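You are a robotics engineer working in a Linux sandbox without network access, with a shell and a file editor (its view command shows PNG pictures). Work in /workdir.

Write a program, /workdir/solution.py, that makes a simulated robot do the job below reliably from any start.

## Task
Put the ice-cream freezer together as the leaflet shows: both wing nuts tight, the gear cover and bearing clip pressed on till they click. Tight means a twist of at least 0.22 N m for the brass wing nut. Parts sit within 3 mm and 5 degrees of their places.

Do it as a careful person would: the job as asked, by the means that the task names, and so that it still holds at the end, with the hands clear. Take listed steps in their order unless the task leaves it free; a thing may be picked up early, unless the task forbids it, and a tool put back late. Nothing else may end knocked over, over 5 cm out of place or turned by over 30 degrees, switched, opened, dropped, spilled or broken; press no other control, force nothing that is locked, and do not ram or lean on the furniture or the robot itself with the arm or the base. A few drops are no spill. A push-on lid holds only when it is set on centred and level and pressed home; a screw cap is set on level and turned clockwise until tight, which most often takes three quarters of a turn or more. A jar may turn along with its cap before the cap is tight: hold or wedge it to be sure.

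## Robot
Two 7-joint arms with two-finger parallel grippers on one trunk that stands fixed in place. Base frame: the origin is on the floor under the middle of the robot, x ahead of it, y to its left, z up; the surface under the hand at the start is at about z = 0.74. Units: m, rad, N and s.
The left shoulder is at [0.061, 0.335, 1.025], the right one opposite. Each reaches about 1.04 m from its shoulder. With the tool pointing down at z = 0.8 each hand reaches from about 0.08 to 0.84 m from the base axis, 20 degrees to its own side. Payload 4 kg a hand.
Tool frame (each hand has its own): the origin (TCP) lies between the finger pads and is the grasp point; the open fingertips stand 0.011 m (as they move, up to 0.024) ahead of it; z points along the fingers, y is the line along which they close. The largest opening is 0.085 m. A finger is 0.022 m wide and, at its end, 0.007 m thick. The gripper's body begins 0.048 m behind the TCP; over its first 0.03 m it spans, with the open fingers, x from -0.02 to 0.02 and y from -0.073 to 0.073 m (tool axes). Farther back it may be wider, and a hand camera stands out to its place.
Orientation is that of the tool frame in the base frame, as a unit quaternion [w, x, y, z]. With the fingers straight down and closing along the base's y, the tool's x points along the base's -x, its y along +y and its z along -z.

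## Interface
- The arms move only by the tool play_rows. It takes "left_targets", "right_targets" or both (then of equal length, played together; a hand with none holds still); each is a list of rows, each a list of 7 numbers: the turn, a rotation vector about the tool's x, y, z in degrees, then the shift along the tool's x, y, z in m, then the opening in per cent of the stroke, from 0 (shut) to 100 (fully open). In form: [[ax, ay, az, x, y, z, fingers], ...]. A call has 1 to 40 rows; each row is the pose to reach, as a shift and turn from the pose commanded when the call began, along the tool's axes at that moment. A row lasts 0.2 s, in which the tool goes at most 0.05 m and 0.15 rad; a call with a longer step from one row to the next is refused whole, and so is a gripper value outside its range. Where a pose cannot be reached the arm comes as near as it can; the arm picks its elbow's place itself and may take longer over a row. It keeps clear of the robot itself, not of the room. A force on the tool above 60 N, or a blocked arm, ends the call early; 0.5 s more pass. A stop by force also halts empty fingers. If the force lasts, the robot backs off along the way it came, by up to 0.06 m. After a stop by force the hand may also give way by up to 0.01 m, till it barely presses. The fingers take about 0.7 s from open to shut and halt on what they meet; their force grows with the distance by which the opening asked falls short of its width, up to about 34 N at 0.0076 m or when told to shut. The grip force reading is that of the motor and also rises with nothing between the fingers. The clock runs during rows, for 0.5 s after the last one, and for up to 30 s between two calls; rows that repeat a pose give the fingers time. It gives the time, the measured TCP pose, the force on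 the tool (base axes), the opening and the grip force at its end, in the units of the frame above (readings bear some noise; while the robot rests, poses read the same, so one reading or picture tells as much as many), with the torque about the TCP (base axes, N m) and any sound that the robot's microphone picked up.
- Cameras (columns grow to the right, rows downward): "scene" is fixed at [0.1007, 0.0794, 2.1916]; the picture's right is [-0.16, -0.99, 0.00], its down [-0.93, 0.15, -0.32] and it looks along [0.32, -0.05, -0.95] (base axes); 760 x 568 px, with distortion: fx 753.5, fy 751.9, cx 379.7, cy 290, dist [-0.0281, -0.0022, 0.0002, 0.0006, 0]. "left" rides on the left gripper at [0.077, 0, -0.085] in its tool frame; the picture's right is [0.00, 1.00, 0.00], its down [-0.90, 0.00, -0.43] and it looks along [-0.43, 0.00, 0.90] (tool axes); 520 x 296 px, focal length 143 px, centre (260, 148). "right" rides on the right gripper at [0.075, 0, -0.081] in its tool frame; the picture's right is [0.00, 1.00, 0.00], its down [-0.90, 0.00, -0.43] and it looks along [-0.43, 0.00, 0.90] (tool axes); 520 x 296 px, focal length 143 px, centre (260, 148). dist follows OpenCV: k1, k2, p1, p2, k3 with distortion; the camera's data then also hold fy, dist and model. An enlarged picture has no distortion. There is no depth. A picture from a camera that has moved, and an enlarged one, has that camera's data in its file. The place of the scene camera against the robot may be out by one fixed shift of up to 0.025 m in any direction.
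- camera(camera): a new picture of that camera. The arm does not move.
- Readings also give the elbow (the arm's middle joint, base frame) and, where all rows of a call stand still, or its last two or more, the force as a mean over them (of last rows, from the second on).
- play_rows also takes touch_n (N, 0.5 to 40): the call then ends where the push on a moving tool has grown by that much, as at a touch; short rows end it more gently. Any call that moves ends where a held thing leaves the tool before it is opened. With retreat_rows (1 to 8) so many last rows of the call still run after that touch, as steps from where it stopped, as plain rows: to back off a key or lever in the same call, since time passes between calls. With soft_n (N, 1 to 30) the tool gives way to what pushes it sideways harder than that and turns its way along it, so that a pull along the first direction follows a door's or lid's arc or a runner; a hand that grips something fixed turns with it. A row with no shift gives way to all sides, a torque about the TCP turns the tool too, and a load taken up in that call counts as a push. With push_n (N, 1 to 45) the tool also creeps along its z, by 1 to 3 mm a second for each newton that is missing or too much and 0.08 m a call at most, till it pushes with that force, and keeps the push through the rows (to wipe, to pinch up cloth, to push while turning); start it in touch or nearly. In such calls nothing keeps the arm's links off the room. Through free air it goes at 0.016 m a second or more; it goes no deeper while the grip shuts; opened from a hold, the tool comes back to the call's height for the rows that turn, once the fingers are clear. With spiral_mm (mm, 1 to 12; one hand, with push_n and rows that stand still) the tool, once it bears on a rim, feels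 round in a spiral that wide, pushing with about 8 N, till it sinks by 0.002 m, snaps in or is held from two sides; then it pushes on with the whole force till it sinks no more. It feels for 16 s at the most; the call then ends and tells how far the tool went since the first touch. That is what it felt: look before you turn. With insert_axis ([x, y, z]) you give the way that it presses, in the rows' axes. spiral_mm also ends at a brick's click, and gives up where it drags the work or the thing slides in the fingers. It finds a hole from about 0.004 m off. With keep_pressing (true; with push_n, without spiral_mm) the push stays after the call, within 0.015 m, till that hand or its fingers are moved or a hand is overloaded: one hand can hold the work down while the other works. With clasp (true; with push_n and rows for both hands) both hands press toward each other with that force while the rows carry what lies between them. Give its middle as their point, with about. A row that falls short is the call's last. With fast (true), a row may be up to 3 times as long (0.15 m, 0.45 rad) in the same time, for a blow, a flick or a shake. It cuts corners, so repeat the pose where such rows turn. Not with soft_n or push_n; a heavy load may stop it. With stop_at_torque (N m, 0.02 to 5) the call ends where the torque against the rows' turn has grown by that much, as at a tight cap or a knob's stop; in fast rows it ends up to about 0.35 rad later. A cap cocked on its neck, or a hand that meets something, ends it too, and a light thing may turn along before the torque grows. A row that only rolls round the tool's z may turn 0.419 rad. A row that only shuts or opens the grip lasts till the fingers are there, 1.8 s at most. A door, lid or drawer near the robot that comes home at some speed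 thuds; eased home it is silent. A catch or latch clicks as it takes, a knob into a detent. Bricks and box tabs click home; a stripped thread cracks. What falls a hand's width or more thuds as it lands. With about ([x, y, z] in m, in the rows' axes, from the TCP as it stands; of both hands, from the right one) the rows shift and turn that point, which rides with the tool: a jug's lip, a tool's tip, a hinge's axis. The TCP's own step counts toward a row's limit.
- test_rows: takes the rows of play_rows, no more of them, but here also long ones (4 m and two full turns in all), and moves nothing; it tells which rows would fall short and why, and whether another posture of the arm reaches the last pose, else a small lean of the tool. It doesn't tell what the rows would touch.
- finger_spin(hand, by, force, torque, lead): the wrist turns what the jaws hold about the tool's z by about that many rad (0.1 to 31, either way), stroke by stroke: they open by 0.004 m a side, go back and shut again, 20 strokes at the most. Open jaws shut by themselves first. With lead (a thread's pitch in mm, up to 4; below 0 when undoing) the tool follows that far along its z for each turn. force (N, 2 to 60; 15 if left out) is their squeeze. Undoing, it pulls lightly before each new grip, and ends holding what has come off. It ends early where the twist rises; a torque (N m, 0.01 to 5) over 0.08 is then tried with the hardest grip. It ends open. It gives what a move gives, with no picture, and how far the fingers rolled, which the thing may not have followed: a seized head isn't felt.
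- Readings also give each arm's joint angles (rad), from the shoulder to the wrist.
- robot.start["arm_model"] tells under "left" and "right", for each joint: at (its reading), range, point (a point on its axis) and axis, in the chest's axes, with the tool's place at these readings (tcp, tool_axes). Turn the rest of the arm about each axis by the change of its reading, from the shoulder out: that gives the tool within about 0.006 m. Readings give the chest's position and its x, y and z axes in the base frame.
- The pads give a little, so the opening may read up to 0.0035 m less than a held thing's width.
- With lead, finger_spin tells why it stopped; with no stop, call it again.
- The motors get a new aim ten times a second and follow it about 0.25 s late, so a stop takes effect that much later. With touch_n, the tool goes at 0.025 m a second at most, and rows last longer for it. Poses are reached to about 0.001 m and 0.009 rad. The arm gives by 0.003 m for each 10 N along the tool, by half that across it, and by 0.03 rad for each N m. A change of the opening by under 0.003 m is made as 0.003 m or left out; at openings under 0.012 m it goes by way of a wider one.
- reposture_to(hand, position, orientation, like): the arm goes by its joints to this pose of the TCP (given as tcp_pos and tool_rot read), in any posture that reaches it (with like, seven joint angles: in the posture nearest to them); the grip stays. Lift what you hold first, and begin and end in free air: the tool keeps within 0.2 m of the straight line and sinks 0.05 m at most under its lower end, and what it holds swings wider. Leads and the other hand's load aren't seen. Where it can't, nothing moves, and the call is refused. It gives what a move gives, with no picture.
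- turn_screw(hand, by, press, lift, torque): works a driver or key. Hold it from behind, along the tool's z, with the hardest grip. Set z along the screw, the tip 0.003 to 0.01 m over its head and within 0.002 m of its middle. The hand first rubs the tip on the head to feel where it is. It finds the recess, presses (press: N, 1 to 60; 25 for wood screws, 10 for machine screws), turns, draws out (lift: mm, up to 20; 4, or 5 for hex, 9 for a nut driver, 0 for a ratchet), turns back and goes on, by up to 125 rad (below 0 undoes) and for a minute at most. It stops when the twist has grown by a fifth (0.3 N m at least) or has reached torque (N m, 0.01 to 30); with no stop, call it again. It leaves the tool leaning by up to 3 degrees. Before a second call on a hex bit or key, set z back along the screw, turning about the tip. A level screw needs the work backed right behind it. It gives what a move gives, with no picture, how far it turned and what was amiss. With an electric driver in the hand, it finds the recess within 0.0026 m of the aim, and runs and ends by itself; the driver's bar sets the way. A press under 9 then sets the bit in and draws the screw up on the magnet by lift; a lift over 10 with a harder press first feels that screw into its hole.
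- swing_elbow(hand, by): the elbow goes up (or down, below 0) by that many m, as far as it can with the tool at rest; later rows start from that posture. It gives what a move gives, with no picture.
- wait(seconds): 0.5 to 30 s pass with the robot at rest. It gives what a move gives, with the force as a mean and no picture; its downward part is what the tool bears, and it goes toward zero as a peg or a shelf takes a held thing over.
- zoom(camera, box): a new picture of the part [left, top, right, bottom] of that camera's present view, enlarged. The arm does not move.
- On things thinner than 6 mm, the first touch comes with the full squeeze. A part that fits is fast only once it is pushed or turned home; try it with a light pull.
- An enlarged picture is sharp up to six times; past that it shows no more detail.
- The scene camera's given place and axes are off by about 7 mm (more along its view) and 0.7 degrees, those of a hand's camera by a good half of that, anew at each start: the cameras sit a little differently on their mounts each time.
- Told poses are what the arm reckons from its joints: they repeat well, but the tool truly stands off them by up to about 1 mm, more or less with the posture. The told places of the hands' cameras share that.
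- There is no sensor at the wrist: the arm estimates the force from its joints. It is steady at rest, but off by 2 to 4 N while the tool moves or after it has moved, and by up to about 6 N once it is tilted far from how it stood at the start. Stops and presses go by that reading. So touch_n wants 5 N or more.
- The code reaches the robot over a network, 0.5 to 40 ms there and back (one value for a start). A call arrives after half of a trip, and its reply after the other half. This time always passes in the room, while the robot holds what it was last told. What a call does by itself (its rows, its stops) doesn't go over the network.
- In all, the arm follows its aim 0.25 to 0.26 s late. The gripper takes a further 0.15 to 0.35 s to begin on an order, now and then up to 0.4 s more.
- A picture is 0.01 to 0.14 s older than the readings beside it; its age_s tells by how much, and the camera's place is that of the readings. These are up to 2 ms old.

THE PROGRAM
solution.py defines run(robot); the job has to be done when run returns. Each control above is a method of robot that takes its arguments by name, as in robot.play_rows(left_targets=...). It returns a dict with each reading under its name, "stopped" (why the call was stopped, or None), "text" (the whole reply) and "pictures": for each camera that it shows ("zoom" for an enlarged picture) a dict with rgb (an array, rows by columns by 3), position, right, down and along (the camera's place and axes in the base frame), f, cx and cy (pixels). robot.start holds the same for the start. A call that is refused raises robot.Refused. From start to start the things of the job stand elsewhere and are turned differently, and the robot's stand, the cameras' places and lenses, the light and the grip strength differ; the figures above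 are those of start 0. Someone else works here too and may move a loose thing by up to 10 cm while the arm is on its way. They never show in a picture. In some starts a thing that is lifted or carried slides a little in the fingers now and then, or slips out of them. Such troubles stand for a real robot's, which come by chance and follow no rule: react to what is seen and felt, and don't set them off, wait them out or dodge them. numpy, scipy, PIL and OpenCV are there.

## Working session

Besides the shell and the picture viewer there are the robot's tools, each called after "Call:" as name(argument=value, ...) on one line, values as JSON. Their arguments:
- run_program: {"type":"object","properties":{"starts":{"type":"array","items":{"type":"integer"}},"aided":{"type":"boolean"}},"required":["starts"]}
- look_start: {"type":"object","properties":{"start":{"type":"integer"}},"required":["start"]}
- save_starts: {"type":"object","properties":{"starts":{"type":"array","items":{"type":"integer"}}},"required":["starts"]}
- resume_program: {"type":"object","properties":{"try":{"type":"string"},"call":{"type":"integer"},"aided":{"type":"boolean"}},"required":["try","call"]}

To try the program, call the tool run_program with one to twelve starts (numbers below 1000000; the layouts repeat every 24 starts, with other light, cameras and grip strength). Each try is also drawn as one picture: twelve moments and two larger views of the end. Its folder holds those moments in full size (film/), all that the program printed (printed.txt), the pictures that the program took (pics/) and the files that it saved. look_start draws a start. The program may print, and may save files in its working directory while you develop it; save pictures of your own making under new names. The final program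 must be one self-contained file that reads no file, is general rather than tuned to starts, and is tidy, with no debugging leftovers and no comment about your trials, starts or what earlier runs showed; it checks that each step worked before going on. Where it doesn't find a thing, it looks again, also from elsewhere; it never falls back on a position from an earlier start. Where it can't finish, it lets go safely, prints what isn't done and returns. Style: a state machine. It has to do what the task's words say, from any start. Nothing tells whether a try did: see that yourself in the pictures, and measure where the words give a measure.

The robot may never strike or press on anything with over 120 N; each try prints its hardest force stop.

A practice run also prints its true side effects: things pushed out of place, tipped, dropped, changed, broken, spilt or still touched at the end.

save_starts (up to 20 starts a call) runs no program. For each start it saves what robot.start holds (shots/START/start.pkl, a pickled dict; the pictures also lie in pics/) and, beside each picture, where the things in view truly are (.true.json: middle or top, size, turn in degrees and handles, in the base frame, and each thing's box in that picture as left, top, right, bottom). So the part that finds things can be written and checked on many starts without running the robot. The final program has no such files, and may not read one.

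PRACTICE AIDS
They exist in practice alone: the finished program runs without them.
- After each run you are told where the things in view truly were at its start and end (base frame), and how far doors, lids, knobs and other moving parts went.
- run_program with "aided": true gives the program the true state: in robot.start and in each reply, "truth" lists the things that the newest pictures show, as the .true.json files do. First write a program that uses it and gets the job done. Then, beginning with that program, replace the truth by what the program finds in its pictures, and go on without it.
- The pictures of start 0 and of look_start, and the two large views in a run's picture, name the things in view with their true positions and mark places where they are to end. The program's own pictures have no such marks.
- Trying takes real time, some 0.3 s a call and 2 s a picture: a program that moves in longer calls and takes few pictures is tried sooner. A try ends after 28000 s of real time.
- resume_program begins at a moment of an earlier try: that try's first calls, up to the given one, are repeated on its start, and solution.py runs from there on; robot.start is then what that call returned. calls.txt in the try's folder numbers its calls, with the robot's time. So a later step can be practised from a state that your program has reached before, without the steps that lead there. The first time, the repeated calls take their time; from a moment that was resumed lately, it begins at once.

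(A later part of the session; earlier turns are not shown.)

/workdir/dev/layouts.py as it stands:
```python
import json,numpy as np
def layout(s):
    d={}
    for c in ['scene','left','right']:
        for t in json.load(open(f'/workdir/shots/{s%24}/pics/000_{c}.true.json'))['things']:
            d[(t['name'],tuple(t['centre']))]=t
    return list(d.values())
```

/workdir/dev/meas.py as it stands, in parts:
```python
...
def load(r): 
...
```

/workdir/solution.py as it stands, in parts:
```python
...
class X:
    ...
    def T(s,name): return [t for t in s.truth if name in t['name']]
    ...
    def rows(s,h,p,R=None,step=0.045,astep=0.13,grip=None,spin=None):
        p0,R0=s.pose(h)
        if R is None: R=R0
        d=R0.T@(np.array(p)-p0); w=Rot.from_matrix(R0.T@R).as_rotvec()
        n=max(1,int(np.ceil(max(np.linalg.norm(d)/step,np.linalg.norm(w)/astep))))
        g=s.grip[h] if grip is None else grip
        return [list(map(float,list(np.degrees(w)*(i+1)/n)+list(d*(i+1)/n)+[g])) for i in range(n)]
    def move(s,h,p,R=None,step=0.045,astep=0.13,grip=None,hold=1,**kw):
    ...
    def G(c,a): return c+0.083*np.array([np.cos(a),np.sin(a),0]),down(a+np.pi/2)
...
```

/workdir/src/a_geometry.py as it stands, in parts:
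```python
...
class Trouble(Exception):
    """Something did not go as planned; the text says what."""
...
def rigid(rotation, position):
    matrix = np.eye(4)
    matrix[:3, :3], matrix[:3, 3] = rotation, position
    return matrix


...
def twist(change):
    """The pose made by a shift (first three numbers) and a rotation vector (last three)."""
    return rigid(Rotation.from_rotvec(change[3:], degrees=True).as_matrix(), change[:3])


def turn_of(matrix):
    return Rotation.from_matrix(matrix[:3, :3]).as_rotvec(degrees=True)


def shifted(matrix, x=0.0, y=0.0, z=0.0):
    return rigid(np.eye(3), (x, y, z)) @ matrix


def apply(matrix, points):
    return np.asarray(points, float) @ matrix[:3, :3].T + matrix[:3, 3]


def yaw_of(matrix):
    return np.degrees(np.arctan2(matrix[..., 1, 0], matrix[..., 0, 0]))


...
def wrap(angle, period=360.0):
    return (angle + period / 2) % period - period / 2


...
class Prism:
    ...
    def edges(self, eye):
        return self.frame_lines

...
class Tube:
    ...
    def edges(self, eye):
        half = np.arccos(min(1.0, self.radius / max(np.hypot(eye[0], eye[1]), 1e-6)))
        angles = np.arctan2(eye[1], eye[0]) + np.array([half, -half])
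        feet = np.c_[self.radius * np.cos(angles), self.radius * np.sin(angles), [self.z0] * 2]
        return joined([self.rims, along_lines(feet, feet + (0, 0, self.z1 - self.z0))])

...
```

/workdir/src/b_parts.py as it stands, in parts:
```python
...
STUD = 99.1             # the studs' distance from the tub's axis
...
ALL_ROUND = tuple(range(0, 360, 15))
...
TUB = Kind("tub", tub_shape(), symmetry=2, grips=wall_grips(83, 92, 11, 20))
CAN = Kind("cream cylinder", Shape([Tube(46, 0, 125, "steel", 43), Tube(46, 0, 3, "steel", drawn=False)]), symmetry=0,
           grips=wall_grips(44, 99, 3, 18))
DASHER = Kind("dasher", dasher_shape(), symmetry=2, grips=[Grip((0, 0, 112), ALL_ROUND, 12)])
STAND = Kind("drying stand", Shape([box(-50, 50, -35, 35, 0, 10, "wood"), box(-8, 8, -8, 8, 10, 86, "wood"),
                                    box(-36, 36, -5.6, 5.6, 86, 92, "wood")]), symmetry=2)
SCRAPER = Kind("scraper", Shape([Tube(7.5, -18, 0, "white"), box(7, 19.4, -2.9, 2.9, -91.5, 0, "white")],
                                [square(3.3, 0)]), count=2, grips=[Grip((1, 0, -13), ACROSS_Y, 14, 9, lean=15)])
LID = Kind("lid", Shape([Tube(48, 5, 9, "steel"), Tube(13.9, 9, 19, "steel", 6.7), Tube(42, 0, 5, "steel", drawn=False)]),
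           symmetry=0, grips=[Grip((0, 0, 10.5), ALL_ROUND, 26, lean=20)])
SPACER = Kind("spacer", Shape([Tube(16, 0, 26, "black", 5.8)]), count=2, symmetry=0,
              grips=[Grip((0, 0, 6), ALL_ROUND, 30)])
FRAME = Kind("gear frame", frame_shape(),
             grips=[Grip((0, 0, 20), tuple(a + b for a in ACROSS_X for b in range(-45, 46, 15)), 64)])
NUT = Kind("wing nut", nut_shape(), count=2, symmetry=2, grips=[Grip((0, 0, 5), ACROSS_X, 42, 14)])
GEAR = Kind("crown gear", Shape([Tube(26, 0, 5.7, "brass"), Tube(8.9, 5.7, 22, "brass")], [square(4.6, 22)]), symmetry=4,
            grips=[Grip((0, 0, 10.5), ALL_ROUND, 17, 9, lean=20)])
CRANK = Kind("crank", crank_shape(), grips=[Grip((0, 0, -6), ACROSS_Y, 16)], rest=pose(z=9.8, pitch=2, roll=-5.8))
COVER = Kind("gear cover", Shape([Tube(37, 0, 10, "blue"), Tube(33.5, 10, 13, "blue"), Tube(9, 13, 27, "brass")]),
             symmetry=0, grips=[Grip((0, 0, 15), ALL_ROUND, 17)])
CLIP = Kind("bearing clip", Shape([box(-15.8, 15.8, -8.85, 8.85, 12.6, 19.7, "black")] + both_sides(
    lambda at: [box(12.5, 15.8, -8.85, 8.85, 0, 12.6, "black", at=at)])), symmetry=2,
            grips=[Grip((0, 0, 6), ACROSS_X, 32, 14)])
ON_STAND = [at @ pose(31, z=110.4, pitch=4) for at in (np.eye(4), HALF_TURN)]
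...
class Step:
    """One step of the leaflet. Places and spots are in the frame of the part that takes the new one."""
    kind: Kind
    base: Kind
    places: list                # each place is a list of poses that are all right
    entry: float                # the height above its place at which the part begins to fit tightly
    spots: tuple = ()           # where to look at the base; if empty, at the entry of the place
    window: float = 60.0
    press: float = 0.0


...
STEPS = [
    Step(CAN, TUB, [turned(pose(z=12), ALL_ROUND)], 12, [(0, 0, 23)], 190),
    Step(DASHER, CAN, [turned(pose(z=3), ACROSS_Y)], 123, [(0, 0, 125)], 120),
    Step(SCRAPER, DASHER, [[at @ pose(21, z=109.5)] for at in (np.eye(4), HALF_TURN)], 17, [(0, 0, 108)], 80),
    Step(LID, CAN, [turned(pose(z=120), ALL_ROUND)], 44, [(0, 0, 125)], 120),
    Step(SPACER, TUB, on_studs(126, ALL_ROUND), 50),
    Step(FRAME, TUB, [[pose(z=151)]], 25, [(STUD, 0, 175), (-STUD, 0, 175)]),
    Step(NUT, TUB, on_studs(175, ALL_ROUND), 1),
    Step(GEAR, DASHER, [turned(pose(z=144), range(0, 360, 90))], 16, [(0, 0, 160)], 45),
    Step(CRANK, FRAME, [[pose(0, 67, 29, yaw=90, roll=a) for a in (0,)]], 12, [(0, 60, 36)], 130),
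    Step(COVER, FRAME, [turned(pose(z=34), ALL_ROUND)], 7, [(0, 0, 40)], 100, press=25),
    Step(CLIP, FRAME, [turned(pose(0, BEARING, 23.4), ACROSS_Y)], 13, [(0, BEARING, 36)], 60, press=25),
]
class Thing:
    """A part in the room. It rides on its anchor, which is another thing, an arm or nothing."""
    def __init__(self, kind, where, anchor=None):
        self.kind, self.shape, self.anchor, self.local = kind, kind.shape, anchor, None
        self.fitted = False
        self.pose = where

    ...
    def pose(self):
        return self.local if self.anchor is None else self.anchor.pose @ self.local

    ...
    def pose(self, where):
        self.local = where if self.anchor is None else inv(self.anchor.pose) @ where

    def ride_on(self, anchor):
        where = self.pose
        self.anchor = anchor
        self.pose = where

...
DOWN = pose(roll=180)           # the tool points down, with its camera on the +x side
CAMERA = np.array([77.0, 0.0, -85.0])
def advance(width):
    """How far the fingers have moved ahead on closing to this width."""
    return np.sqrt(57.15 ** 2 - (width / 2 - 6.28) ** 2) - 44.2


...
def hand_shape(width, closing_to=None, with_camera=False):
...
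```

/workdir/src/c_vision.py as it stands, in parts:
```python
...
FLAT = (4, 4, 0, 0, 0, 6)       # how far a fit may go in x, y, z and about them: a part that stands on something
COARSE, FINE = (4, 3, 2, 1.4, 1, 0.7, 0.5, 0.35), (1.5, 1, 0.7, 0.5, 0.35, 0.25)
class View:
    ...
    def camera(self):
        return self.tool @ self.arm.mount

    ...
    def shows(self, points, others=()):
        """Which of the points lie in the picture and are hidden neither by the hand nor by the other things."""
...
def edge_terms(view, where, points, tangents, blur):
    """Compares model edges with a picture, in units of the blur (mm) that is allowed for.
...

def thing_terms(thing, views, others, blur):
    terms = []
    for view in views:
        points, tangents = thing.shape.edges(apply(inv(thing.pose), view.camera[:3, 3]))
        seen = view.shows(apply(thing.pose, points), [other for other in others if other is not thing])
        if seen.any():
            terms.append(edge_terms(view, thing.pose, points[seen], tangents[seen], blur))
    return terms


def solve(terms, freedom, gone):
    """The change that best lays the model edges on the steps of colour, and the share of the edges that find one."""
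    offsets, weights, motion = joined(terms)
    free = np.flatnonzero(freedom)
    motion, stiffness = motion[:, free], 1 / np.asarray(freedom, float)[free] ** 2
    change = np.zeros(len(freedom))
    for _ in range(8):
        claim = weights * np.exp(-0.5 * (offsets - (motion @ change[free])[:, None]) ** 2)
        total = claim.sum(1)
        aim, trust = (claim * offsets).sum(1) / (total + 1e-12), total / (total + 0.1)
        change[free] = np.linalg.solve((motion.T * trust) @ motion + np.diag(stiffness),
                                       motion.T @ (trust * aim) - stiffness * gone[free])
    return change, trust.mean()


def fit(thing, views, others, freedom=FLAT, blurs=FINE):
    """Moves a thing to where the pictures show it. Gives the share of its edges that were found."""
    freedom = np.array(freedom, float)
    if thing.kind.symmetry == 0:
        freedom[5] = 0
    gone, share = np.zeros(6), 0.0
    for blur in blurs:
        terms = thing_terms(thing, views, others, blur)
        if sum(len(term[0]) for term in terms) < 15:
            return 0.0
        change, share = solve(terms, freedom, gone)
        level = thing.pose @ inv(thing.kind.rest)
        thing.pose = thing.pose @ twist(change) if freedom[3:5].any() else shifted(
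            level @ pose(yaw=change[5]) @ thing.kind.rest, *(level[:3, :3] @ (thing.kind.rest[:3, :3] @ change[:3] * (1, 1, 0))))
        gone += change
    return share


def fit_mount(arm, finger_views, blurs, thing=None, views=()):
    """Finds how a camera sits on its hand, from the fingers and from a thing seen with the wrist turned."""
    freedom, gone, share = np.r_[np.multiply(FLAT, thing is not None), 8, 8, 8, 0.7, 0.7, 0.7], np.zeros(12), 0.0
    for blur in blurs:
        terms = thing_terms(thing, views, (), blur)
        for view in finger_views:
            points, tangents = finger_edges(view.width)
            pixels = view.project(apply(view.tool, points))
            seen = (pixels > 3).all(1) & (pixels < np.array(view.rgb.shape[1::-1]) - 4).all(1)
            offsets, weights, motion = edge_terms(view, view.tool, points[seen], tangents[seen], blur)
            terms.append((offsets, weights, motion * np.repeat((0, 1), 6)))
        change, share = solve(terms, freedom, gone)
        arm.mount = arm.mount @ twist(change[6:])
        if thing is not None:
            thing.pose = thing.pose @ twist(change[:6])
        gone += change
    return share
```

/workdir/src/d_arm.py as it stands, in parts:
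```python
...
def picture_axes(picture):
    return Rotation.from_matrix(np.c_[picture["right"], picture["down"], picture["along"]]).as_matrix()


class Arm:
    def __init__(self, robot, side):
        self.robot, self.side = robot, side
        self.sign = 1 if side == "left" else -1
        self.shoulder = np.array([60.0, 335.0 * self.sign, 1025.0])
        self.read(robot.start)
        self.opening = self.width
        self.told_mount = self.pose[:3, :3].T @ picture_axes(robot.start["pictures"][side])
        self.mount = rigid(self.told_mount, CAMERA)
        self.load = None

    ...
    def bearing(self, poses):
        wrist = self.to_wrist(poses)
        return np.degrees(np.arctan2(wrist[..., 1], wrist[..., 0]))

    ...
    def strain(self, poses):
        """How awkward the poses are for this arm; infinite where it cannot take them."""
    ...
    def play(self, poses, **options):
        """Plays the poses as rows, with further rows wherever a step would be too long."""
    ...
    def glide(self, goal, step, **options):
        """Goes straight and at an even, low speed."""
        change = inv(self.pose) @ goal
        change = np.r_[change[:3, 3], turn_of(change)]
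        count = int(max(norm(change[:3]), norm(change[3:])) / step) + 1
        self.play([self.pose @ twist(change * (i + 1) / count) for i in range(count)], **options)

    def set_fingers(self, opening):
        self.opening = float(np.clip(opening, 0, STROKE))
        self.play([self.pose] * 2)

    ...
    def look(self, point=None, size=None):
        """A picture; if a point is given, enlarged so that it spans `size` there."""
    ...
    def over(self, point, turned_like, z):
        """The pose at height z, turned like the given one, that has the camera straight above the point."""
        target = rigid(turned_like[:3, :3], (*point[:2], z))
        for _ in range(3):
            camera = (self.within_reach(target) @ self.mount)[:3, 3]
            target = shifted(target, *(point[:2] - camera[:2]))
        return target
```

```bash
cd /workdir && python - <<'E'
import re
p='src/c_vision.py'; s=open(p).read()
a=s.index('def thing_terms'); b=s.index('def solve')
s=s[:a]+'''def thing_terms(thing, views, others, blur):
    terms, level = [], thing.pose @ inv(thing.rest)
    for view in views:
        points, tangents = thing.shape.edges(apply(inv(thing.pose), view.camera[:3, 3]))
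        seen = view.shows(apply(thing.pose, points), [other for other in others if other is not thing])
        if seen.any():
            terms.append(edge_terms(view, level, apply(thing.rest, points[seen]), tangents[seen] @ thing.rest[:3, :3].T, blur))
    return terms


'''+s[b:]
a=s.index('    freedom = np.array(freedom, float)\n    if thing.kind'); b=s.index('def fit_mount')
s=s[:a]+'''    gone, share = np.zeros(6), 0.0
    for blur in blurs:
        terms = thing_terms(thing, views, others, blur)
        if sum(len(term[0]) for term in terms) < 15:
            return 0.0
        change, share = solve(terms, freedom, gone)
        thing.pose = thing.pose @ inv(thing.rest) @ twist(change) @ thing.rest
        gone += change
    return share


'''+s[b:]
s=s.replace('terms = thing_terms(thing, views, (), blur)','terms = thing_terms(thing, views, (), blur) if views else []')
open(p,'w').write(s)
p='src/b_parts.py'; s=open(p).read()
s=s.replace("        self.fitted = False\n","        self.rest, self.done = kind.rest, False\n")
s=s.replace("    entry: float                # the height above its place at which the part begins to fit tightly","    entries: tuple              # the heights above its place at which the part begins to fit into something")
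for a,b in ((', 12, [(0, 0, 23)]',', (12,), [(0, 0, 23)]'),(', 123, [',', (123,), ['),(', 17, [(0',', (105, 17), [(0'),(', 44, [',', (34, 5), ['),('ALL_ROUND), 50)','ALL_ROUND), (49,))'),(', 25, [(STUD',', (24,), [(STUD'),('ALL_ROUND), 1)','ALL_ROUND), (0,))'),(', 16, [(0',', (16,), [(0'),(', 12, [(0, 60',', (10,), [(0, 60'),(', 7, [(0',', (6,), [(0'),(', 13, [(0',', (13,), [(0')):
    assert a in s,a
    s=s.replace(a,b)
open(p,'w').write(s)
E
cat > src/f_plan.py <<'E'


# ---------------------------------------------------------------------------------------------------------- planning

@dataclass
class Plan:
    arm: Arm
    grip: Grip
    hold: np.ndarray            # the tool's pose in the part's frame
    place: np.ndarray = None    # where the part goes
    cost: float = 0.0


def ways_to_hold(kind):
    """Every grip with every heading and lean: the grips, the tool's poses in the part's frame, and their costs."""
    ways = [(grip, pose(*grip.tips, yaw=heading) @ pose(z=11 * np.sin(np.radians(abs(lean))), pitch=lean) @ DOWN
             @ pose(z=-11 - advance(grip.width)), grip.cost + abs(lean) / (10 if lean < 0 else 5))
            for grip in kind.grips for heading in grip.headings for lean in range(-35, 36, 5) if abs(lean) <= grip.lean]
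    grips, holds, costs = zip(*ways)
    return grips, np.array(holds), np.array(costs)


class Room:
    """The things as a cloud of points, to tell how much room a hand has among them."""

    def __init__(self, things, exact):
        clouds = [thing.points for thing in things]
        self.points = np.concatenate(clouds)
        self.slack = np.concatenate([np.full(len(cloud), 0.0 if thing in exact else 4.0)
                                     for thing, cloud in zip(things, clouds)])
        self.loose = self.slack > 0

    def cost(self, tool, grip):
        """For the hand coming straight down to this pose: infinite if it touches, small if it has room to spare."""
        hand = hand_shape(grip.width + grip.play, grip.width, True)
        if apply(tool, hand.points)[:, 2].min() < TABLE + 1:
            return np.inf
        near = norm(self.points[:, :2] - tool[:2, 3], axis=1) < 130 + 250 * norm(tool[:2, 2])
        points, slack, loose, least = self.points[near], self.slack[near], self.loose[near], 12.0
        for rise in (0, 10, 22, 36, 55, 80):
            above = points[:, 2] > tool[2, 3] + rise - 45
            gaps = hand.gap(apply(inv(shifted(tool, z=rise)), points[above])) - slack[above]
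            if gaps.min(initial=1) < 0.5:
                return np.inf
            least = gaps[loose[above]].min(initial=least)
        return (12 - least) / 6


def raised(poses, height):
    return pose(z=height) @ poses


def plan_move(part, places, entry, arms, things):
    """The best way for one hand to take the part and bring it to one of the places, or None."""
    grips, holds, costs = ways_to_hold(part.kind)
    picks, puts = part.pose @ holds, np.array(places)[None] @ holds[:, None]
    lift = 25.0
    totals = np.array([(costs + arm.strain(picks) / 2 + arm.strain(raised(picks, lift)) / 2)[:, None]
                       + arm.strain(puts) / 2 + arm.strain(raised(puts, entry + 6)) for arm in arms])
    fixed = [thing for thing in things if thing.done or thing is part.anchor]
    pick_room = Room(things, fixed + [part] if part.anchor else [part])
    put_room = Room([thing for thing in things if thing is not part], fixed)
    pick_cost = lru_cache(None)(lambda way: pick_room.cost(picks[way], grips[way]))
    best, tried = None, 0
    for index in np.argsort(totals, axis=None):
        arm, way, place = np.unravel_index(index, totals.shape)
        cost = totals[arm, way, place]
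        if cost >= (best.cost if best else np.inf) or tried > 300:
            break
        cost += pick_cost(way)
        if cost < (best.cost if best else np.inf):
            cost, tried = cost + put_room.cost(puts[way, place], grips[way]), tried + 1
            if cost < (best.cost if best else np.inf):
                best = Plan(arms[arm], grips[way], holds[way], places[place], cost)
    return best


def plan_relocation(part, arms, things, suits):
    """A way to put the part down at a free spot near the robot which `suits` accepts, or None."""
    cloud = np.concatenate([thing.points for thing in things if thing is not part])[::3]
    level = part.pose @ inv(part.rest)
    radius = norm(part.points[:, :2] - level[:2, 3], axis=1).max()
    spots = []
    for x, y in product(range(430, 700, 30), range(-420, 421, 30)):
        distance = norm(cloud[:, :2] - (x, y), axis=1)
        free = min(distance.min() - radius, distance[cloud[:, 2] > TABLE + 60].min() - 70)
        if free > 15 and x - radius > 385:
            spots.append((abs(y) + x - 3 * min(free, 50), x, y))
    home, plan = part.pose, None
    for _, x, y in sorted(spots)[:25]:
        places = [pose(x, y, TABLE, yaw=a) @ part.rest for a in ALL_ROUND]
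        plan = plan_move(part, places, 20, arms, things)
        if plan:
            part.pose = plan.place
            plan = plan if suits() else None
            part.pose = home
        if plan:
            break
    return plan
E
cat > src/g_job.py <<'E'


# ----------------------------------------------------------------------------------------------------------- the job

TOUCH = 7.0
IN_HAND = (3, 3, 3, 4, 4, 4)


class Job:
    """The state machine. Each state is a method that does one thing, checks it, and returns the next state."""

    def __init__(self, robot):
        self.robot = robot
        self.arms = [Arm(robot, "left"), Arm(robot, "right")]
        self.things = []
        self.todo = [(step, place) for step in STEPS for place in step.places]
        self.arm = self.part = self.plan = None
        self.relocating = False

    def run(self):
        state = self.wake
        while state:
            state = state()

    # what the states share

    def find(self, kind):
        return next(thing for thing in self.things if thing.kind is kind)

    @property
    def step(self):
        return self.todo[0][0]

    @property
    def base(self):
        return self.find(self.step.base)

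    def safe_height(self, arm, tool):
        """The height at which the tool, turned like this, and its load pass over everything."""
        top = max([TABLE + 175] + [thing.points[:, 2].max() for thing in self.things if thing is not arm.load])
        hang = 25.0 if arm.load is None else -(apply(arm.load.local, arm.load.shape.points) @ tool[2, :3]).min()
        return top + 20 + max(hang, 25.0)

    def travel(self, arm, goal, opening=None):
        """Goes up, across and down, with the other arm out of the way."""
        for other in self.arms:
            if other is not arm:
                self.park(other)
        self.go(arm, goal, opening)

    def go(self, arm, goal, opening=None):
        height = max(self.safe_height(arm, arm.pose), self.safe_height(arm, goal))
        corners = [shifted(end, z=height - end[2, 3]) for end in (arm.pose, goal) if end[2, 3] < height - 1]
        arm.move(*corners, goal, opening=opening)
        self.check_move(arm)

    def check_move(self, arm):
        if arm.stopped:
            raise Trouble(f"the {arm.side} arm was stopped: {arm.stopped}")

    def park(self, arm):
        if arm.sign * arm.pose[1, 3] < 400 or arm.pose[0, 3] > 450:
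            self.go(arm, pose(400, 450 * arm.sign, 1080, yaw=0) @ DOWN)

    def seat(self):
        """The tool's pose with the held part in its place."""
        return self.place_in_room() @ inv(self.part.local)

    def place_in_room(self):
        return self.plan.place if self.relocating else self.base.pose @ self.place

    def lower(self, goal, height, step):
        """Lowers the tool to that height above the goal, unless it meets something. Gives the height left."""
        for _ in range(4):
            before = self.arm.pose[2, 3]
            self.arm.glide(shifted(goal, z=height), step, touch_n=TOUCH)
            if not self.arm.stopped or before - self.arm.pose[2, 3] < 1.5:
                break
        return self.arm.pose[2, 3] - goal[2, 3]

    # states

    def wake(self):
        for arm in self.arms:
            self.park(arm)
        for arm in self.arms:
            self.finger_views[arm] = [arm.look(apply(arm.pose, (0, 0, -5)), 100)]
        return self.survey

    def choose(self):
        if not self.todo:
            return self.finish
        step, places = self.todo[0]
        targets = [self.base.pose @ place for place in places]
        loose = [thing for thing in self.things if thing.kind is step.kind and not thing.done]
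        direct = lambda part: plan_move(part, targets, step.entries[0], self.arms, self.things)
        plans = [(plan, part) for part in loose for plan in [direct(part)] if plan]
        self.relocating = not plans
        if self.relocating:
            plans = [(plan, part) for part in loose
                     for plan in [plan_relocation(part, self.arms, self.things, lambda: direct(part))] if plan]
        if not plans:
            raise Trouble(f"there is no way to take the {step.kind.name}")
        self.plan, self.part = min(plans, key=lambda pair: pair[0].cost)
        self.arm, self.place = self.plan.arm, inv(self.base.pose) @ self.plan.place
        return self.approach

    def approach(self):
        arm, part, grip = self.arm, self.part, self.plan.grip
        pick = part.pose @ self.plan.hold
        rise = max(30.0, part.points[:, 2].max() + 40 - pick[2, 3])
        self.travel(arm, shifted(pick, z=rise), grip.width + grip.play)
        view = arm.look(part.middle, 2.4 * part.shape.size)
        fit(part, [view], self.things, FLAT, COARSE)
        return self.grasp

    def grasp(self):
        arm, part, grip = self.arm, self.part, self.plan.grip
        pick = part.pose @ self.plan.hold
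        arm.move(shifted(pick, z=arm.pose[2, 3] - pick[2, 3] - 8))
        self.lower(pick, 8, 5)
        self.lower(pick, 0, 3)
        arm.set_fingers(0)
        fit(part, [arm.look(part.middle, 2.2 * part.shape.size)], self.things, FLAT, FINE)
        part.ride_on(arm)
        arm.load = part
        return self.carry

    def carry(self):
        arm, step = self.arm, self.step
        upright = pose(*self.part.pose[:3, 3], yaw=yaw_of(self.part.pose)) @ inv(self.part.local) \
            if step.kind is SCRAPER else arm.pose
        arm.move(shifted(upright, z=2), shifted(upright, z=25), step=10)
        self.check_move(arm)
        if self.relocating:
            return self.set_down
        seat = self.seat()
        views = []
        for spot in step.spots or [(*self.place[:2, 3], 175)]:
            point = apply(self.base.pose, spot)
            self.travel(arm, arm.over(point, seat, self.safe_height(arm, seat)))
            views.append(arm.look(point, step.window))
        freedom = (4, 4, 0, 0, 0, 4 if step.spots else 0)
        fit(self.base, views, self.things, freedom, FINE)
        return self.insert

    def insert(self):
        arm, step, part = self.arm, self.step, self.part
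        self.travel(arm, shifted(self.seat(), z=step.entries[0] + 16))
        view = arm.look(part.middle, 2.2 * part.shape.size)
        held = part.local
        fit(part, [view], self.things, IN_HAND, FINE)
        part.local = held
        fit(part, [view], self.things, (1, 1, 0, 0, 0, 2), FINE)
        seat = self.seat()
        for entry in step.entries:
            self.lower(seat, entry + 9, 5)
            self.lower(seat, entry + 4, 2.5)
            if self.lower(seat, entry - 4, 1.5) > entry - 2.5 and entry > 3:
                arm.play([arm.pose] * 3, push_n=10, spiral_mm=4, insert_axis=list(map(float, -arm.pose[2, :3])))
        if arm.pose[2, 3] - seat[2, 3] > 5:
            self.lower(seat, 4, 5)
        self.lower(seat, -8, 1.5)
        if step.press:
            arm.play([arm.pose] * 15, push_n=step.press, insert_axis=list(map(float, -arm.pose[2, :3])))
        return self.tighten if step.kind is NUT else self.release

    def set_down(self):
        seat = self.seat()
        self.travel(self.arm, shifted(seat, z=15))
        self.lower(seat, 4, 4)
        self.lower(seat, -3, 1.5)
        return self.release

    def tighten(self):
        arm = self.arm
        for _ in range(3):
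            arm.read(self.robot.finger_spin(hand=arm.side, by=31, force=20, torque=0.3, lead=1.25))
            arm.opening = arm.width
            if arm.stopped:
                break
        return self.release

    def release(self):
        arm, part, grip = self.arm, self.part, self.plan.grip
        part.ride_on(None if self.relocating else self.base)
        arm.load = None
        arm.set_fingers(grip.width + grip.play)
        arm.move(shifted(arm.pose, z=max(40.0, part.points[:, 2].max() + 40 - arm.pose[2, 3])), step=20)
        self.check_move(arm)
        return self.choose if self.relocating else self.check

    def check(self):
        arm, part = self.arm, self.part
        part.pose = self.place_in_room()
        views = [arm.look(part.middle, 2.4 * part.shape.size)]
        self.travel(arm, arm.over(part.middle, arm.pose, self.safe_height(arm, arm.pose) + 10))
        views.append(arm.look(part.middle, 2.4 * part.shape.size))
        fit(part, views, self.things, (4, 4, 4, 0, 0, 8), COARSE)
        part.done = True
        self.todo.pop(0)
        return self.choose

    def finish(self):
        for arm in self.arms:
            self.park(arm)


def run(robot):
    Job(robot).run()
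E
cat > dev/hook.py <<'E'


# ================= development hooks =================
import pickle, time, traceback, os
AIDED_SURVEY = True
LOG = open('log.txt', 'w', buffering=1); VIEWS = []; FITS = []; G = dict(truth=[], t=0, job=None, state='', n=0)
NAMES = {'wooden freezer tub': TUB, 'cream cylinder': CAN, 'dasher': DASHER, 'white scraper': SCRAPER, 'cylinder lid': LID, 'blue gear frame': FRAME,
         'black spacer': SPACER, 'brass crown gear': GEAR, 'freezer crank': CRANK, 'brass wing nut': NUT, 'blue gear cover': COVER, 'black bearing clip': CLIP}
def L(*a): print(f"[{G['n']:3d} {G['t']:6.1f}]", *a, file=LOG)
def f1(v, n=1): return '(' + ' '.join(f'{x:.{n}f}' for x in np.ravel(v)) + ')'
def P6(T): return f1(np.r_[T[:3, 3], Rotation.from_matrix(T[:3, :3]).as_euler('ZYX', degrees=True)])
def true_pose(t):
    k = NAMES[t['name']]; c = np.array(t['centre']) * 1000; z = t['foot_top_z'][0] * 1000; yaw = t['yaw']
    if k is FRAME: return pose(*c[:2], z, yaw=yaw) @ pose(y=-37)
    if k is SCRAPER: return pose(*c, yaw=yaw, pitch=t['tilt']) @ pose(-6.2, z=46)
    if k is CRANK: return pose(*c[:2], 740, yaw=yaw - 68.6) @ pose(-29.4, 26.7) @ k.rest
    return pose(*c[:2], z, yaw=yaw)
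def near_truth(th):
    c = [t for t in G['truth'] if NAMES.get(t['name']) is th.kind]
    return min(c, key=lambda t: norm(np.array(t['centre']) * 1000 - th.middle)) if c else None
def tstr(th):
    t = near_truth(th)
    return '' if t is None else f"TRUE {f1(true_pose(t)[:3, 3], 0)} yaw {t['yaw']:.0f} tilt {t['tilt']}"
class Spy:
    def __init__(s, r): s.r = r; s.start = r.start; s.Refused = r.Refused; G['truth'] = r.start.get('truth') or []
    def __getattr__(s, name):
        fn = getattr(s.r, name)
        def call(**k):
            G['n'] += 1
            r = fn(**k); G['t'] = r.get('time', G['t'])
            if r.get('truth'): G['truth'] = r['truth']
            if name not in ('camera', 'zoom'):
                h = k.get('hand') or ('left' if 'left_targets' in k else 'right'); rows = k.get(h + '_targets', [])
                o = {a: (np.round(b, 2).tolist() if not isinstance(b, str) else b) for a, b in k.items() if 'targets' not in a and a != 'hand'}
                x = {a: b for a, b in r.items() if not (a.split('_')[0] in ('left', 'right') or a.startswith('chest') or 'joints allow' in a or a in ('text', 'time', 'truth', 'pictures', 'stopped', 'stops so far'))}
                q = r[h + '_tool_rot']; T = rigid(Rotation.from_quat(q[1:] + q[:1]).as_matrix(), 1000 * np.array(r[h + '_tcp_pos']))
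                err = ''
                if rows and G.get('from') is not None:
                    w = G['from'] @ twist(np.r_[np.array(rows[-1][3:6]) * 1000, rows[-1][:3]]); err = 'e' + f1(np.r_[T[:3, 3] - w[:3, 3], turn_of(T @ inv(w))])
                L(' ', h[0], name if name != 'play_rows' else f'{len(rows)}r', o or '', P6(T @ DOWN), err, 'F' + f1(r[h + '_ft_force'], 0), f"Tz{r[h + '_ft_torque'][2]:.2f} w{1000 * r[h + '_grip_width']:.1f}", r['stopped'] or '', x or '')
                if name != 'play_rows' or 'push_n' in k: L('   TEXT', r['text'].split('time:')[0][:700].replace('\n', ' | '))
            return r
        return call
_read = Arm.read
def read(s, r): _read(s, r); G.setdefault('last', {})[s.side] = s.pose
Arm.read = read
_pr = Spy.__getattr__
def ga(s, name):
    c = _pr(s, name)
    def call(**k):
        G['from'] = G['last']['left' if 'left_targets' in k else 'right'] if name == 'play_rows' else None
        return c(**k)
    return call
Spy.__getattr__ = ga
_view_of = Arm.view_of
def view_of(s, p):
    v = _view_of(s, p); v.id = len(VIEWS)
    VIEWS.append(dict(rgb=v.rgb, f=p['f'], cx=p['cx'], cy=p['cy'], side=s.side, tool=v.tool, width=v.width, mount=s.mount, truth=G['truth'], state=G['state'], call=G['n'], told_mount=s.told_mount))
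    return v
Arm.view_of = view_of
def snap(things): return [(t.kind.name, t.pose, t.rest, t.done) for t in things]
_fit = fit
def fit(th, views, others, freedom=FLAT, blurs=FINE):
    a = th.pose; r = _fit(th, views, others, freedom, blurs); d = inv(a) @ th.pose
    if G.get('quiet'): return r
    FITS.append(dict(kind=th.kind.name, before=a, after=th.pose, rest=th.rest, views=[v.id for v in views], others=snap([o for o in others if o is not th]), freedom=freedom, blurs=blurs, share=r, state=G['state'], mounts={x.side: x.mount for x in G['job'].arms}))
    L(f'  FIT#{len(FITS) - 1}', th.kind.name, [v.id for v in views], f'share {r:.2f}', 'd' + f1(np.r_[d[:3, 3], turn_of(d)]), P6(th.pose), tstr(th))
    return r
def dev_run(robot):
    job = G['job'] = Job(Spy(robot))
    for name in STATES:
        def wrapped(fn=getattr(job, name), name=name):
            G['state'] = name
            t0 = time.process_time()
            L('==', name, job.todo[0][0].kind.name if job.todo else '')
            r = fn()
            if name == 'choose' and job.plan and job.todo:
                L('  PLAN', job.arm.side, 'reloc' * job.relocating, job.part.kind.name, f'cost {job.plan.cost:.1f}', P6(job.part.pose @ job.plan.hold @ DOWN), '->', P6(job.plan.place @ job.plan.hold @ DOWN), f'cpu {time.process_time() - t0:.1f}')
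            return r
        setattr(job, name, wrapped)
    try: job.run()
    except Exception: L(traceback.format_exc()); print(traceback.format_exc()[-700:])
    finally:
        pickle.dump(dict(views=VIEWS, fits=FITS, things=snap(job.things), mounts={x.side: x.mount for x in job.arms}), open('dev.pkl', 'wb'))
        print('left', len(job.todo), 't', G['t'])
run = dev_run
STATES = 'wake survey calibrate choose approach grasp carry insert set_down tighten release check finish'.split()
E
cat > dev/aided.py <<'E'
def wake(s):
    s.finger_views = {}
    for arm in s.arms: s.park(arm)
    for arm in s.arms:
        arm.set_fingers(45)
        s.finger_views[arm] = [arm.look(apply(arm.pose, (0, 0, -3)), 60)]
    return s.survey
def survey(s):
    for t in s.robot.start['truth']:
        if t['name'] in NAMES: s.things.append(Thing(NAMES[t['name']], true_pose(t)))
    a, b = [t for t in s.things if t.kind is SCRAPER]
    stand = Thing(STAND, pose(*(a.pose[:2, 3] + b.pose[:2, 3]) / 2, TABLE, yaw=yaw_of(a.pose))); s.things.append(stand)
    for t, at in zip((a, b), ON_STAND): t.anchor = stand; t.local = at
    tub = s.find(TUB); tub.done = True
    tub.pose = pose(*tub.pose[:3, 3], yaw=wrap(yaw_of(tub.pose) + 45, 180) - 45)
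    for arm in s.arms:
        best = None
        for dx, dy, dz in product((-6, 0, 6), repeat=3):
            arm.mount = rigid(arm.told_mount, CAMERA + (dx, dy, dz))
            sh = fit_mount(arm, s.finger_views[arm], (2.5, 1.5, 1, .6, .4, .25))
            if best is None or sh > best[0]: best = (sh, arm.mount)
        arm.mount = best[1]; L('fingers', arm.side, best[0], P6(inv(rigid(arm.told_mount, CAMERA)) @ arm.mount))
        arm.opening = 85
        for x, y in ((720, 400), (700, 120), (520, 250)):
            s.travel(arm, arm.over(np.array([x, y * arm.sign]), DOWN, 1085))
            arm.look()
            for dx in (0,):
                for dy in (-150, 150): arm.look(np.array([(x + 640) / 2 - 20, y * arm.sign + dy, TABLE]), 420)
        views = []
        for a in (-120, 0, 120):
            tool = pose(*tub.pose[:2, 3], 1010, yaw=arm.bearing(tub.pose @ DOWN) + a) @ DOWN
            s.travel(arm, tool); views.append(arm.look(apply(tub.pose, (0, 0, 120)), 250))
        sh = fit_mount(arm, s.finger_views[arm], COARSE, tub, views)
        L('mount', arm.side, sh, P6(inv(rigid(arm.told_mount, CAMERA)) @ arm.mount), P6(tub.pose), tstr(tub))
    return s.choose
Job.wake = wake; Job.survey = survey; Job.calibrate = survey
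E
cat > build.sh <<'E'
#!/bin/bash
# build.sh [extra dev files...]  : no args = final program
cd /workdir; cat src/*.py > solution.py; cp solution.py dev/sol.py
for f in "$@"; do cat dev/$f.py >> solution.py; done
python -m pyflakes solution.py 2>/dev/null; python -c "import ast;ast.parse(open('/workdir/solution.py').read())"
E
chmod +x build.sh; ./build.sh hook aided
cat > dev/plantest.py <<'E'
import sys,os,pickle,time; os.chdir('/tmp'); sys.path.insert(0,'/workdir')
from solution import *
from layouts import layout
class R: Refused=Exception
for s in eval(sys.argv[1]):
    R.start=pickle.load(open(f'/workdir/shots/{s}/start.pkl','rb')); job=Job(R)
    for t in layout(s):
        if t['name'] in NAMES: job.things.append(Thing(NAMES[t['name']],true_pose(t)))
    a,b=[t for t in job.things if t.kind is SCRAPER]
    stand=Thing(STAND,pose(*(a.pose[:2,3]+b.pose[:2,3])/2,TABLE,yaw=yaw_of(a.pose))); job.things.append(stand)
    for t,at in zip((a,b),ON_STAND): t.anchor=stand; t.local=at
    tub=job.find(TUB); tub.done=True; tub.pose=pose(*tub.pose[:3,3],yaw=wrap(yaw_of(tub.pose)+45,180)-45)
    o=f'{s}:'; t0=time.time()
    while job.todo:
        try: job.choose()
        except Trouble as e:
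            o+=f' **{job.step.kind.name}**'; p=[t for t in job.things if t.kind is job.step.kind and not t.done][0]; p.pose=job.base.pose@job.todo[0][1][0]; p.done=True; job.todo.pop(0); continue
        lean=Rotation.from_matrix((job.plan.hold@DOWN)[:3,:3]).as_euler('ZYX',degrees=True)[1]
        o+=f" {'>'*job.relocating}{job.part.kind.name.split()[-1][:3]}{job.arm.side[0].upper()}{lean:.0f}"
        job.part.anchor=None; job.part.pose=job.plan.place
        if not job.relocating: job.part.done=True; job.todo.pop(0)
    print(o.replace('-0','0'),f'{time.time()-t0:.0f}s',flush=True)
E
cd dev && timeout 550 python plantest.py "[1,3,4,5,6,8,9,10]"
```

```text
1: cylL0 dasL0 scrL0 scrL0 lidL0 spaL-5 spaL-5 fraR0 nutR-5 nutL0 geaL0 craR-25 **gear cover** cliR-30 26s
3: cylL0 dasL0 scrL0 scrL0 lidL0 spaL0 spaL0 fraR-10 nutR0 nutR-30 geaL0 craL-5 covL-15 **bearing clip** 2s
4: cylL-20 dasL0 scrL0 scrL0 lidL0 spaL0 spaL-10 fraR-5 nutR0 nutR-15 geaR-5 craR-15 covR-5 **bearing clip** 1s
5: cylL0 dasL0 **scraper** **scraper** lidL0 spaL0 spaL0 fraR-5 nutR0 nutR-15 geaR-5 craL0 covR-25 cliL-10 1s
6: cylL0 dasL0 scrL0 **scraper** lidL0 spaR0 spaL0 fraR-10 nutR0 nutR-25 geaR-10 craR-20 covL-20 cliR-25 1s
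8: cylL0 dasL-25 scrL-5 scrL-15 lidL-5 spaR0 spaL-10 fraR0 nutR0 nutR0 geaR0 craR-20 covL-30 cliR-10 1s
9: cylL-20 dasR-10 **scraper** **scraper** lidL-10 spaL-15 spaL10 fraR0 nutR0 nutR-15 geaR0 craR-5 covL-25 cliR-10 7s
10: cylL-10 dasL0 scrL0 scrL0 lidL0 spaL0 spaL0 fraR0 nutR0 nutR-15 geaL5 craL0 covR-25 cliL-10 1s
```

Call:
run_program(starts=[10,4,3], aided=true)

```text
start 10: the program ran to its end; ended at 0 s after 1 calls; force stops 0; side effects: none; picture: runs/007_start10/film.png
truly, at the start (base frame, m): wooden freezer tub middle [0.576, 0.07, 0.827], turned -91.0 degrees; cream cylinder middle [0.764, 0.114, 0.802], turned 147.0 degrees; dasher middle [0.509, 0.287, 0.82], turned -62.0 degrees; white scraper middle [0.704, 0.279, 0.804], turned -74.0 degrees; white scraper middle [0.686, 0.345, 0.804], turned 106.0 degrees; cylinder lid middle [0.652, 0.457, 0.749], turned 44.0 degrees; blue gear frame middle [0.682, -0.193, 0.76], turned -94.0 degrees; black spacer middle [0.461, 0.505, 0.753], turned 130.0 degrees; black spacer middle [0.427, 0.151, 0.753], turned 180.0 degrees; brass crown gear middle [0.553, -0.096, 0.751], turned -105.0 degrees; freezer crank middle [0.457, -0.157, 0.751], turned 153.0 degrees; brass wing nut middle [0.845, -0.312, 0.751], turned 93.0 degrees; brass wing nut middle [0.7, -0.4, 0.751], turned 55.0 degrees; blue gear cover middle [0.811, -0.034, 0.754], turned 179.0 degrees; black bearing clip middle [0.553, -0.211, 0.75], turned -167.0 degrees
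truly, at the end (base frame, m): wooden freezer tub middle [0.576, 0.07, 0.827], turned -91.0 degrees; cream cylinder middle [0.764, 0.114, 0.802], turned 147.0 degrees; dasher middle [0.509, 0.287, 0.82], turned -62.0 degrees; white scraper middle [0.704, 0.279, 0.804], turned -74.0 degrees; white scraper middle [0.686, 0.345, 0.804], turned 106.0 degrees; cylinder lid middle [0.652, 0.457, 0.749], turned 44.0 degrees; blue gear frame middle [0.682, -0.193, 0.76], turned -94.0 degrees; black spacer middle [0.461, 0.505, 0.753], turned 130.0 degrees; black spacer middle [0.427, 0.151, 0.753], turned 180.0 degrees; brass crown gear middle [0.553, -0.096, 0.751], turned -105.0 degrees; freezer crank middle [0.457, -0.157, 0.751], turned 153.0 degrees; brass wing nut middle [0.845, -0.312, 0.751], turned 93.0 degrees; brass wing nut middle [0.7, -0.4, 0.751], turned 55.0 degrees; blue gear cover middle [0.811, -0.034, 0.754], turned 179.0 degrees; black bearing clip middle [0.553, -0.211, 0.75], turned -167.0 degrees
 671, in move
    self.play(path + path[-1:], **options)
    ~~~~~~~~~^^^^^^^^^^^^^^^^^^^^^^^^^^^^^
  File "solution.py", line 661, in play
    self.read(self.robot.play_rows(**{self.side + "_targets": rows}, **options))
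              ~~~~~~~~~~~~~~~~~~~~^^^^^^^^^^^^^^^^^^^^^^^^^^^^^^^^^^^^^^^^^^^^^
  File "solution.py", line 1067, in call
    return c(**k)
  File "solution.py", line 1045, in call
    r = fn(**k); G['t'] = r.get('time', G['t'])
           ~~~~~~~~~~~~^^
Refused: 100.23529411764706 is not a number from 0 to 100

left 14 t 0

start 4: the program ran to its end; ended at 0 s after 1 calls; force stops 0; side effects: none; picture: runs/007_start4/film.png
truly, at the start (base frame, m): wooden freezer tub middle [0.596, 0.062, 0.827], turned -91.0 degrees; cream cylinder middle [0.78, 0.024, 0.802], turned 46.0 degrees; dasher middle [0.496, 0.267, 0.82], turned 61.0 degrees; white scraper middle [0.66, 0.4, 0.804], turned -111.0 degrees; white scraper middle [0.684, 0.463, 0.804], turned 69.0 degrees; cylinder lid middle [0.508, 0.467, 0.749], turned 114.0 degrees; blue gear frame middle [0.69, -0.203, 0.76], turned -86.0 degrees; black spacer middle [0.586, 0.239, 0.753], turned -91.0 degrees; black spacer middle [0.792, 0.228, 0.753], turned -180.0 degrees; brass crown gear middle [0.501, -0.355, 0.751], turned 155.0 degrees; freezer crank middle [0.53, -0.166, 0.751], turned 179.0 degrees; brass wing nut middle [0.699, -0.39, 0.751], turned -20.0 degrees; brass wing nut middle [0.504, -0.437, 0.751], turned 117.0 degrees; blue gear cover middle [0.718, -0.119, 0.754], turned -103.0 degrees; black bearing clip middle [0.81, -0.197, 0.75], turned -177.0 degrees
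truly, at the end (base frame, m): wooden freezer tub middle [0.596, 0.062, 0.827], turned -91.0 degrees; cream cylinder middle [0.78, 0.024, 0.802], turned 46.0 degrees; dasher middle [0.496, 0.267, 0.82], turned 61.0 degrees; white scraper middle [0.66, 0.4, 0.804], turned -111.0 degrees; white scraper middle [0.684, 0.463, 0.804], turned 69.0 degrees; cylinder lid middle [0.508, 0.467, 0.749], turned 114.0 degrees; blue gear frame middle [0.69, -0.203, 0.76], turned -86.0 degrees; black spacer middle [0.586, 0.239, 0.753], turned -91.0 degrees; black spacer middle [0.792, 0.228, 0.753], turned -180.0 degrees; brass crown gear middle [0.501, -0.355, 0.751], turned 155.0 degrees; freezer crank middle [0.53, -0.166, 0.751], turned 179.0 degrees; brass wing nut middle [0.699, -0.39, 0.751], turned -20.0 degrees; brass wing nut middle [0.504, -0.437, 0.751], turned 117.0 degrees; blue gear cover middle [0.718, -0.119, 0.754], turned -103.0 degrees; black bearing clip middle [0.81, -0.197, 0.75], turned -177.0 degrees
e 671, in move
    self.play(path + path[-1:], **options)
    ~~~~~~~~~^^^^^^^^^^^^^^^^^^^^^^^^^^^^^
  File "solution.py", line 661, in play
    self.read(self.robot.play_rows(**{self.side + "_targets": rows}, **options))
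              ~~~~~~~~~~~~~~~~~~~~^^^^^^^^^^^^^^^^^^^^^^^^^^^^^^^^^^^^^^^^^^^^^
  File "solution.py", line 1067, in call
    return c(**k)
  File "solution.py", line 1045, in call
    r = fn(**k); G['t'] = r.get('time', G['t'])
           ~~~~~~~~~~~~^^
Refused: 100.3529411764706 is not a number from 0 to 100

left 14 t 0

start 3: the program ran to its end; ended at 0 s after 1 calls; force stops 0; side effects: none; picture: runs/007_start3/film.png
truly, at the start (base frame, m): wooden freezer tub middle [0.623, 0.1, 0.827], turned -95.0 degrees; cream cylinder middle [0.717, 0.301, 0.802], turned 108.0 degrees; dasher middle [0.567, 0.321, 0.82], turned 33.0 degrees; white scraper middle [0.731, 0.408, 0.804], turned -77.0 degrees; white scraper middle [0.715, 0.474, 0.804], turned 103.0 degrees; cylinder lid middle [0.506, 0.477, 0.749], turned -98.0 degrees; blue gear frame middle [0.691, -0.162, 0.76], turned -98.0 degrees; black spacer middle [0.452, 0.195, 0.753], turned 12.0 degrees; black spacer middle [0.445, 0.284, 0.753], turned -130.0 degrees; brass crown gear middle [0.468, 0.068, 0.751], turned -22.0 degrees; freezer crank middle [0.502, -0.195, 0.751], turned 143.0 degrees; brass wing nut middle [0.832, -0.128, 0.751], turned 155.0 degrees; brass wing nut middle [0.64, -0.442, 0.751], turned 23.0 degrees; blue gear cover middle [0.799, 0.163, 0.754], turned 161.0 degrees; black bearing clip middle [0.81, 0.0, 0.75], turned 111.0 degrees
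truly, at the end (base frame, m): wooden freezer tub middle [0.623, 0.1, 0.827], turned -95.0 degrees; cream cylinder middle [0.717, 0.301, 0.802], turned 108.0 degrees; dasher middle [0.567, 0.321, 0.82], turned 33.0 degrees; white scraper middle [0.731, 0.408, 0.804], turned -77.0 degrees; white scraper middle [0.715, 0.474, 0.804], turned 103.0 degrees; cylinder lid middle [0.506, 0.477, 0.749], turned -98.0 degrees; blue gear frame middle [0.691, -0.162, 0.76], turned -98.0 degrees; black spacer middle [0.452, 0.195, 0.753], turned 12.0 degrees; black spacer middle [0.445, 0.284, 0.753], turned -130.0 degrees; brass crown gear middle [0.468, 0.068, 0.751], turned -22.0 degrees; freezer crank middle [0.502, -0.195, 0.751], turned 143.0 degrees; brass wing nut middle [0.832, -0.128, 0.751], turned 155.0 degrees; brass wing nut middle [0.64, -0.442, 0.751], turned 23.0 degrees; blue gear cover middle [0.799, 0.163, 0.754], turned 161.0 degrees; black bearing clip middle [0.81, 0.0, 0.75], turned 111.0 degrees
 671, in move
    self.play(path + path[-1:], **options)
    ~~~~~~~~~^^^^^^^^^^^^^^^^^^^^^^^^^^^^^
  File "solution.py", line 661, in play
    self.read(self.robot.play_rows(**{self.side + "_targets": rows}, **options))
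              ~~~~~~~~~~~~~~~~~~~~^^^^^^^^^^^^^^^^^^^^^^^^^^^^^^^^^^^^^^^^^^^^^
  File "solution.py", line 1067, in call
    return c(**k)
  File "solution.py", line 1045, in call
    r = fn(**k); G['t'] = r.get('time', G['t'])
           ~~~~~~~~~~~~^^
Refused: 100.11764705882354 is not a number from 0 to 100

left 14 t 0
```

```bash
cd /workdir && sed -i 's/self.opening = self.width$/self.opening = STROKE/' src/d_arm.py && sed -i 's/arm.opening = arm.width/arm.opening = min(arm.width, STROKE)/' src/g_job.py && ./build.sh hook aided && cat > dev/smoke.py <<'E'
"""kinematic stand-in robot, to catch programming errors before a real try"""
import sys,os,pickle,copy; os.chdir('/tmp'); sys.path.insert(0,'/workdir')
from solution import *
import solution
from layouts import layout
class Fake:
    class Refused(Exception): pass
    def __init__(s,k):
        s.start=pickle.load(open(f'/workdir/shots/{k}/start.pkl','rb')); s.start['truth']=layout(k); s.r=dict(s.start); s.r['time']=0; s.T={}; s.M={}
        for h in('left','right'):
            q=s.r[h+'_tool_rot']; s.T[h]=rigid(Rotation.from_quat(list(q[1:])+[q[0]]).as_matrix(),1000*np.array(s.r[h+'_tcp_pos'])); s.M[h]=s.T[h][:3,:3].T@picture_axes(s.start['pictures'][h])
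    def play_rows(s,**k):
        h='left' if 'left_targets' in k else 'right'; rows=np.array(k[h+'_targets']); assert 1<=len(rows)<=40 and 0<=rows[:,6].min() and rows[:,6].max()<=100
        Ts=[np.eye(4)]+[twist(np.r_[r[3:6]*1000,r[:3]]) for r in rows]
        for a,b in zip(Ts,Ts[1:]): d=inv(a)@b; assert norm(d[:3,3])<=50 and norm(turn_of(d))<=8.59,(d[:3,3],turn_of(d))
        s.T[h]=s.T[h]@Ts[-1]; q=Rotation.from_matrix(s.T[h][:3,:3]).as_quat(); s.r=dict(s.r); s.r['time']+=0.2*len(rows)+0.5
        s.r.update({h+'_tcp_pos':list(s.T[h][:3,3]/1000),h+'_tool_rot':[q[3],*q[:3]],h+'_grip_width':rows[-1,6]*0.00085}); return s.r
    def finger_spin(s,**k): return s.r
    def wait(s,**k): return s.r
    def camera(s,camera):
        R=s.T[camera][:3,:3]@s.M[camera]; p=dict(rgb=np.zeros((296,520,3),np.uint8),right=R[:,0],down=R[:,1],along=R[:,2],f=143.,cx=260.,cy=148.); return dict(pictures={camera:p})
    def zoom(s,camera,box):
        assert 0<=box[0]<box[2]<=520 and 0<=box[1]<box[3]<=296,box
        p=s.camera(camera)['pictures'][camera]; k=520/(box[2]-box[0]); p.update(f=143*k,cx=(260-box[0])*k,cy=(148-box[1])*k); return dict(pictures={'zoom':p})
run(Fake(int(sys.argv[1])))
E
cd dev && time python smoke.py 10
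```

```text
left 0 t 508.4999999999994
real	0m7.699s
user	0m7.528s
sys	0m0.221s
```

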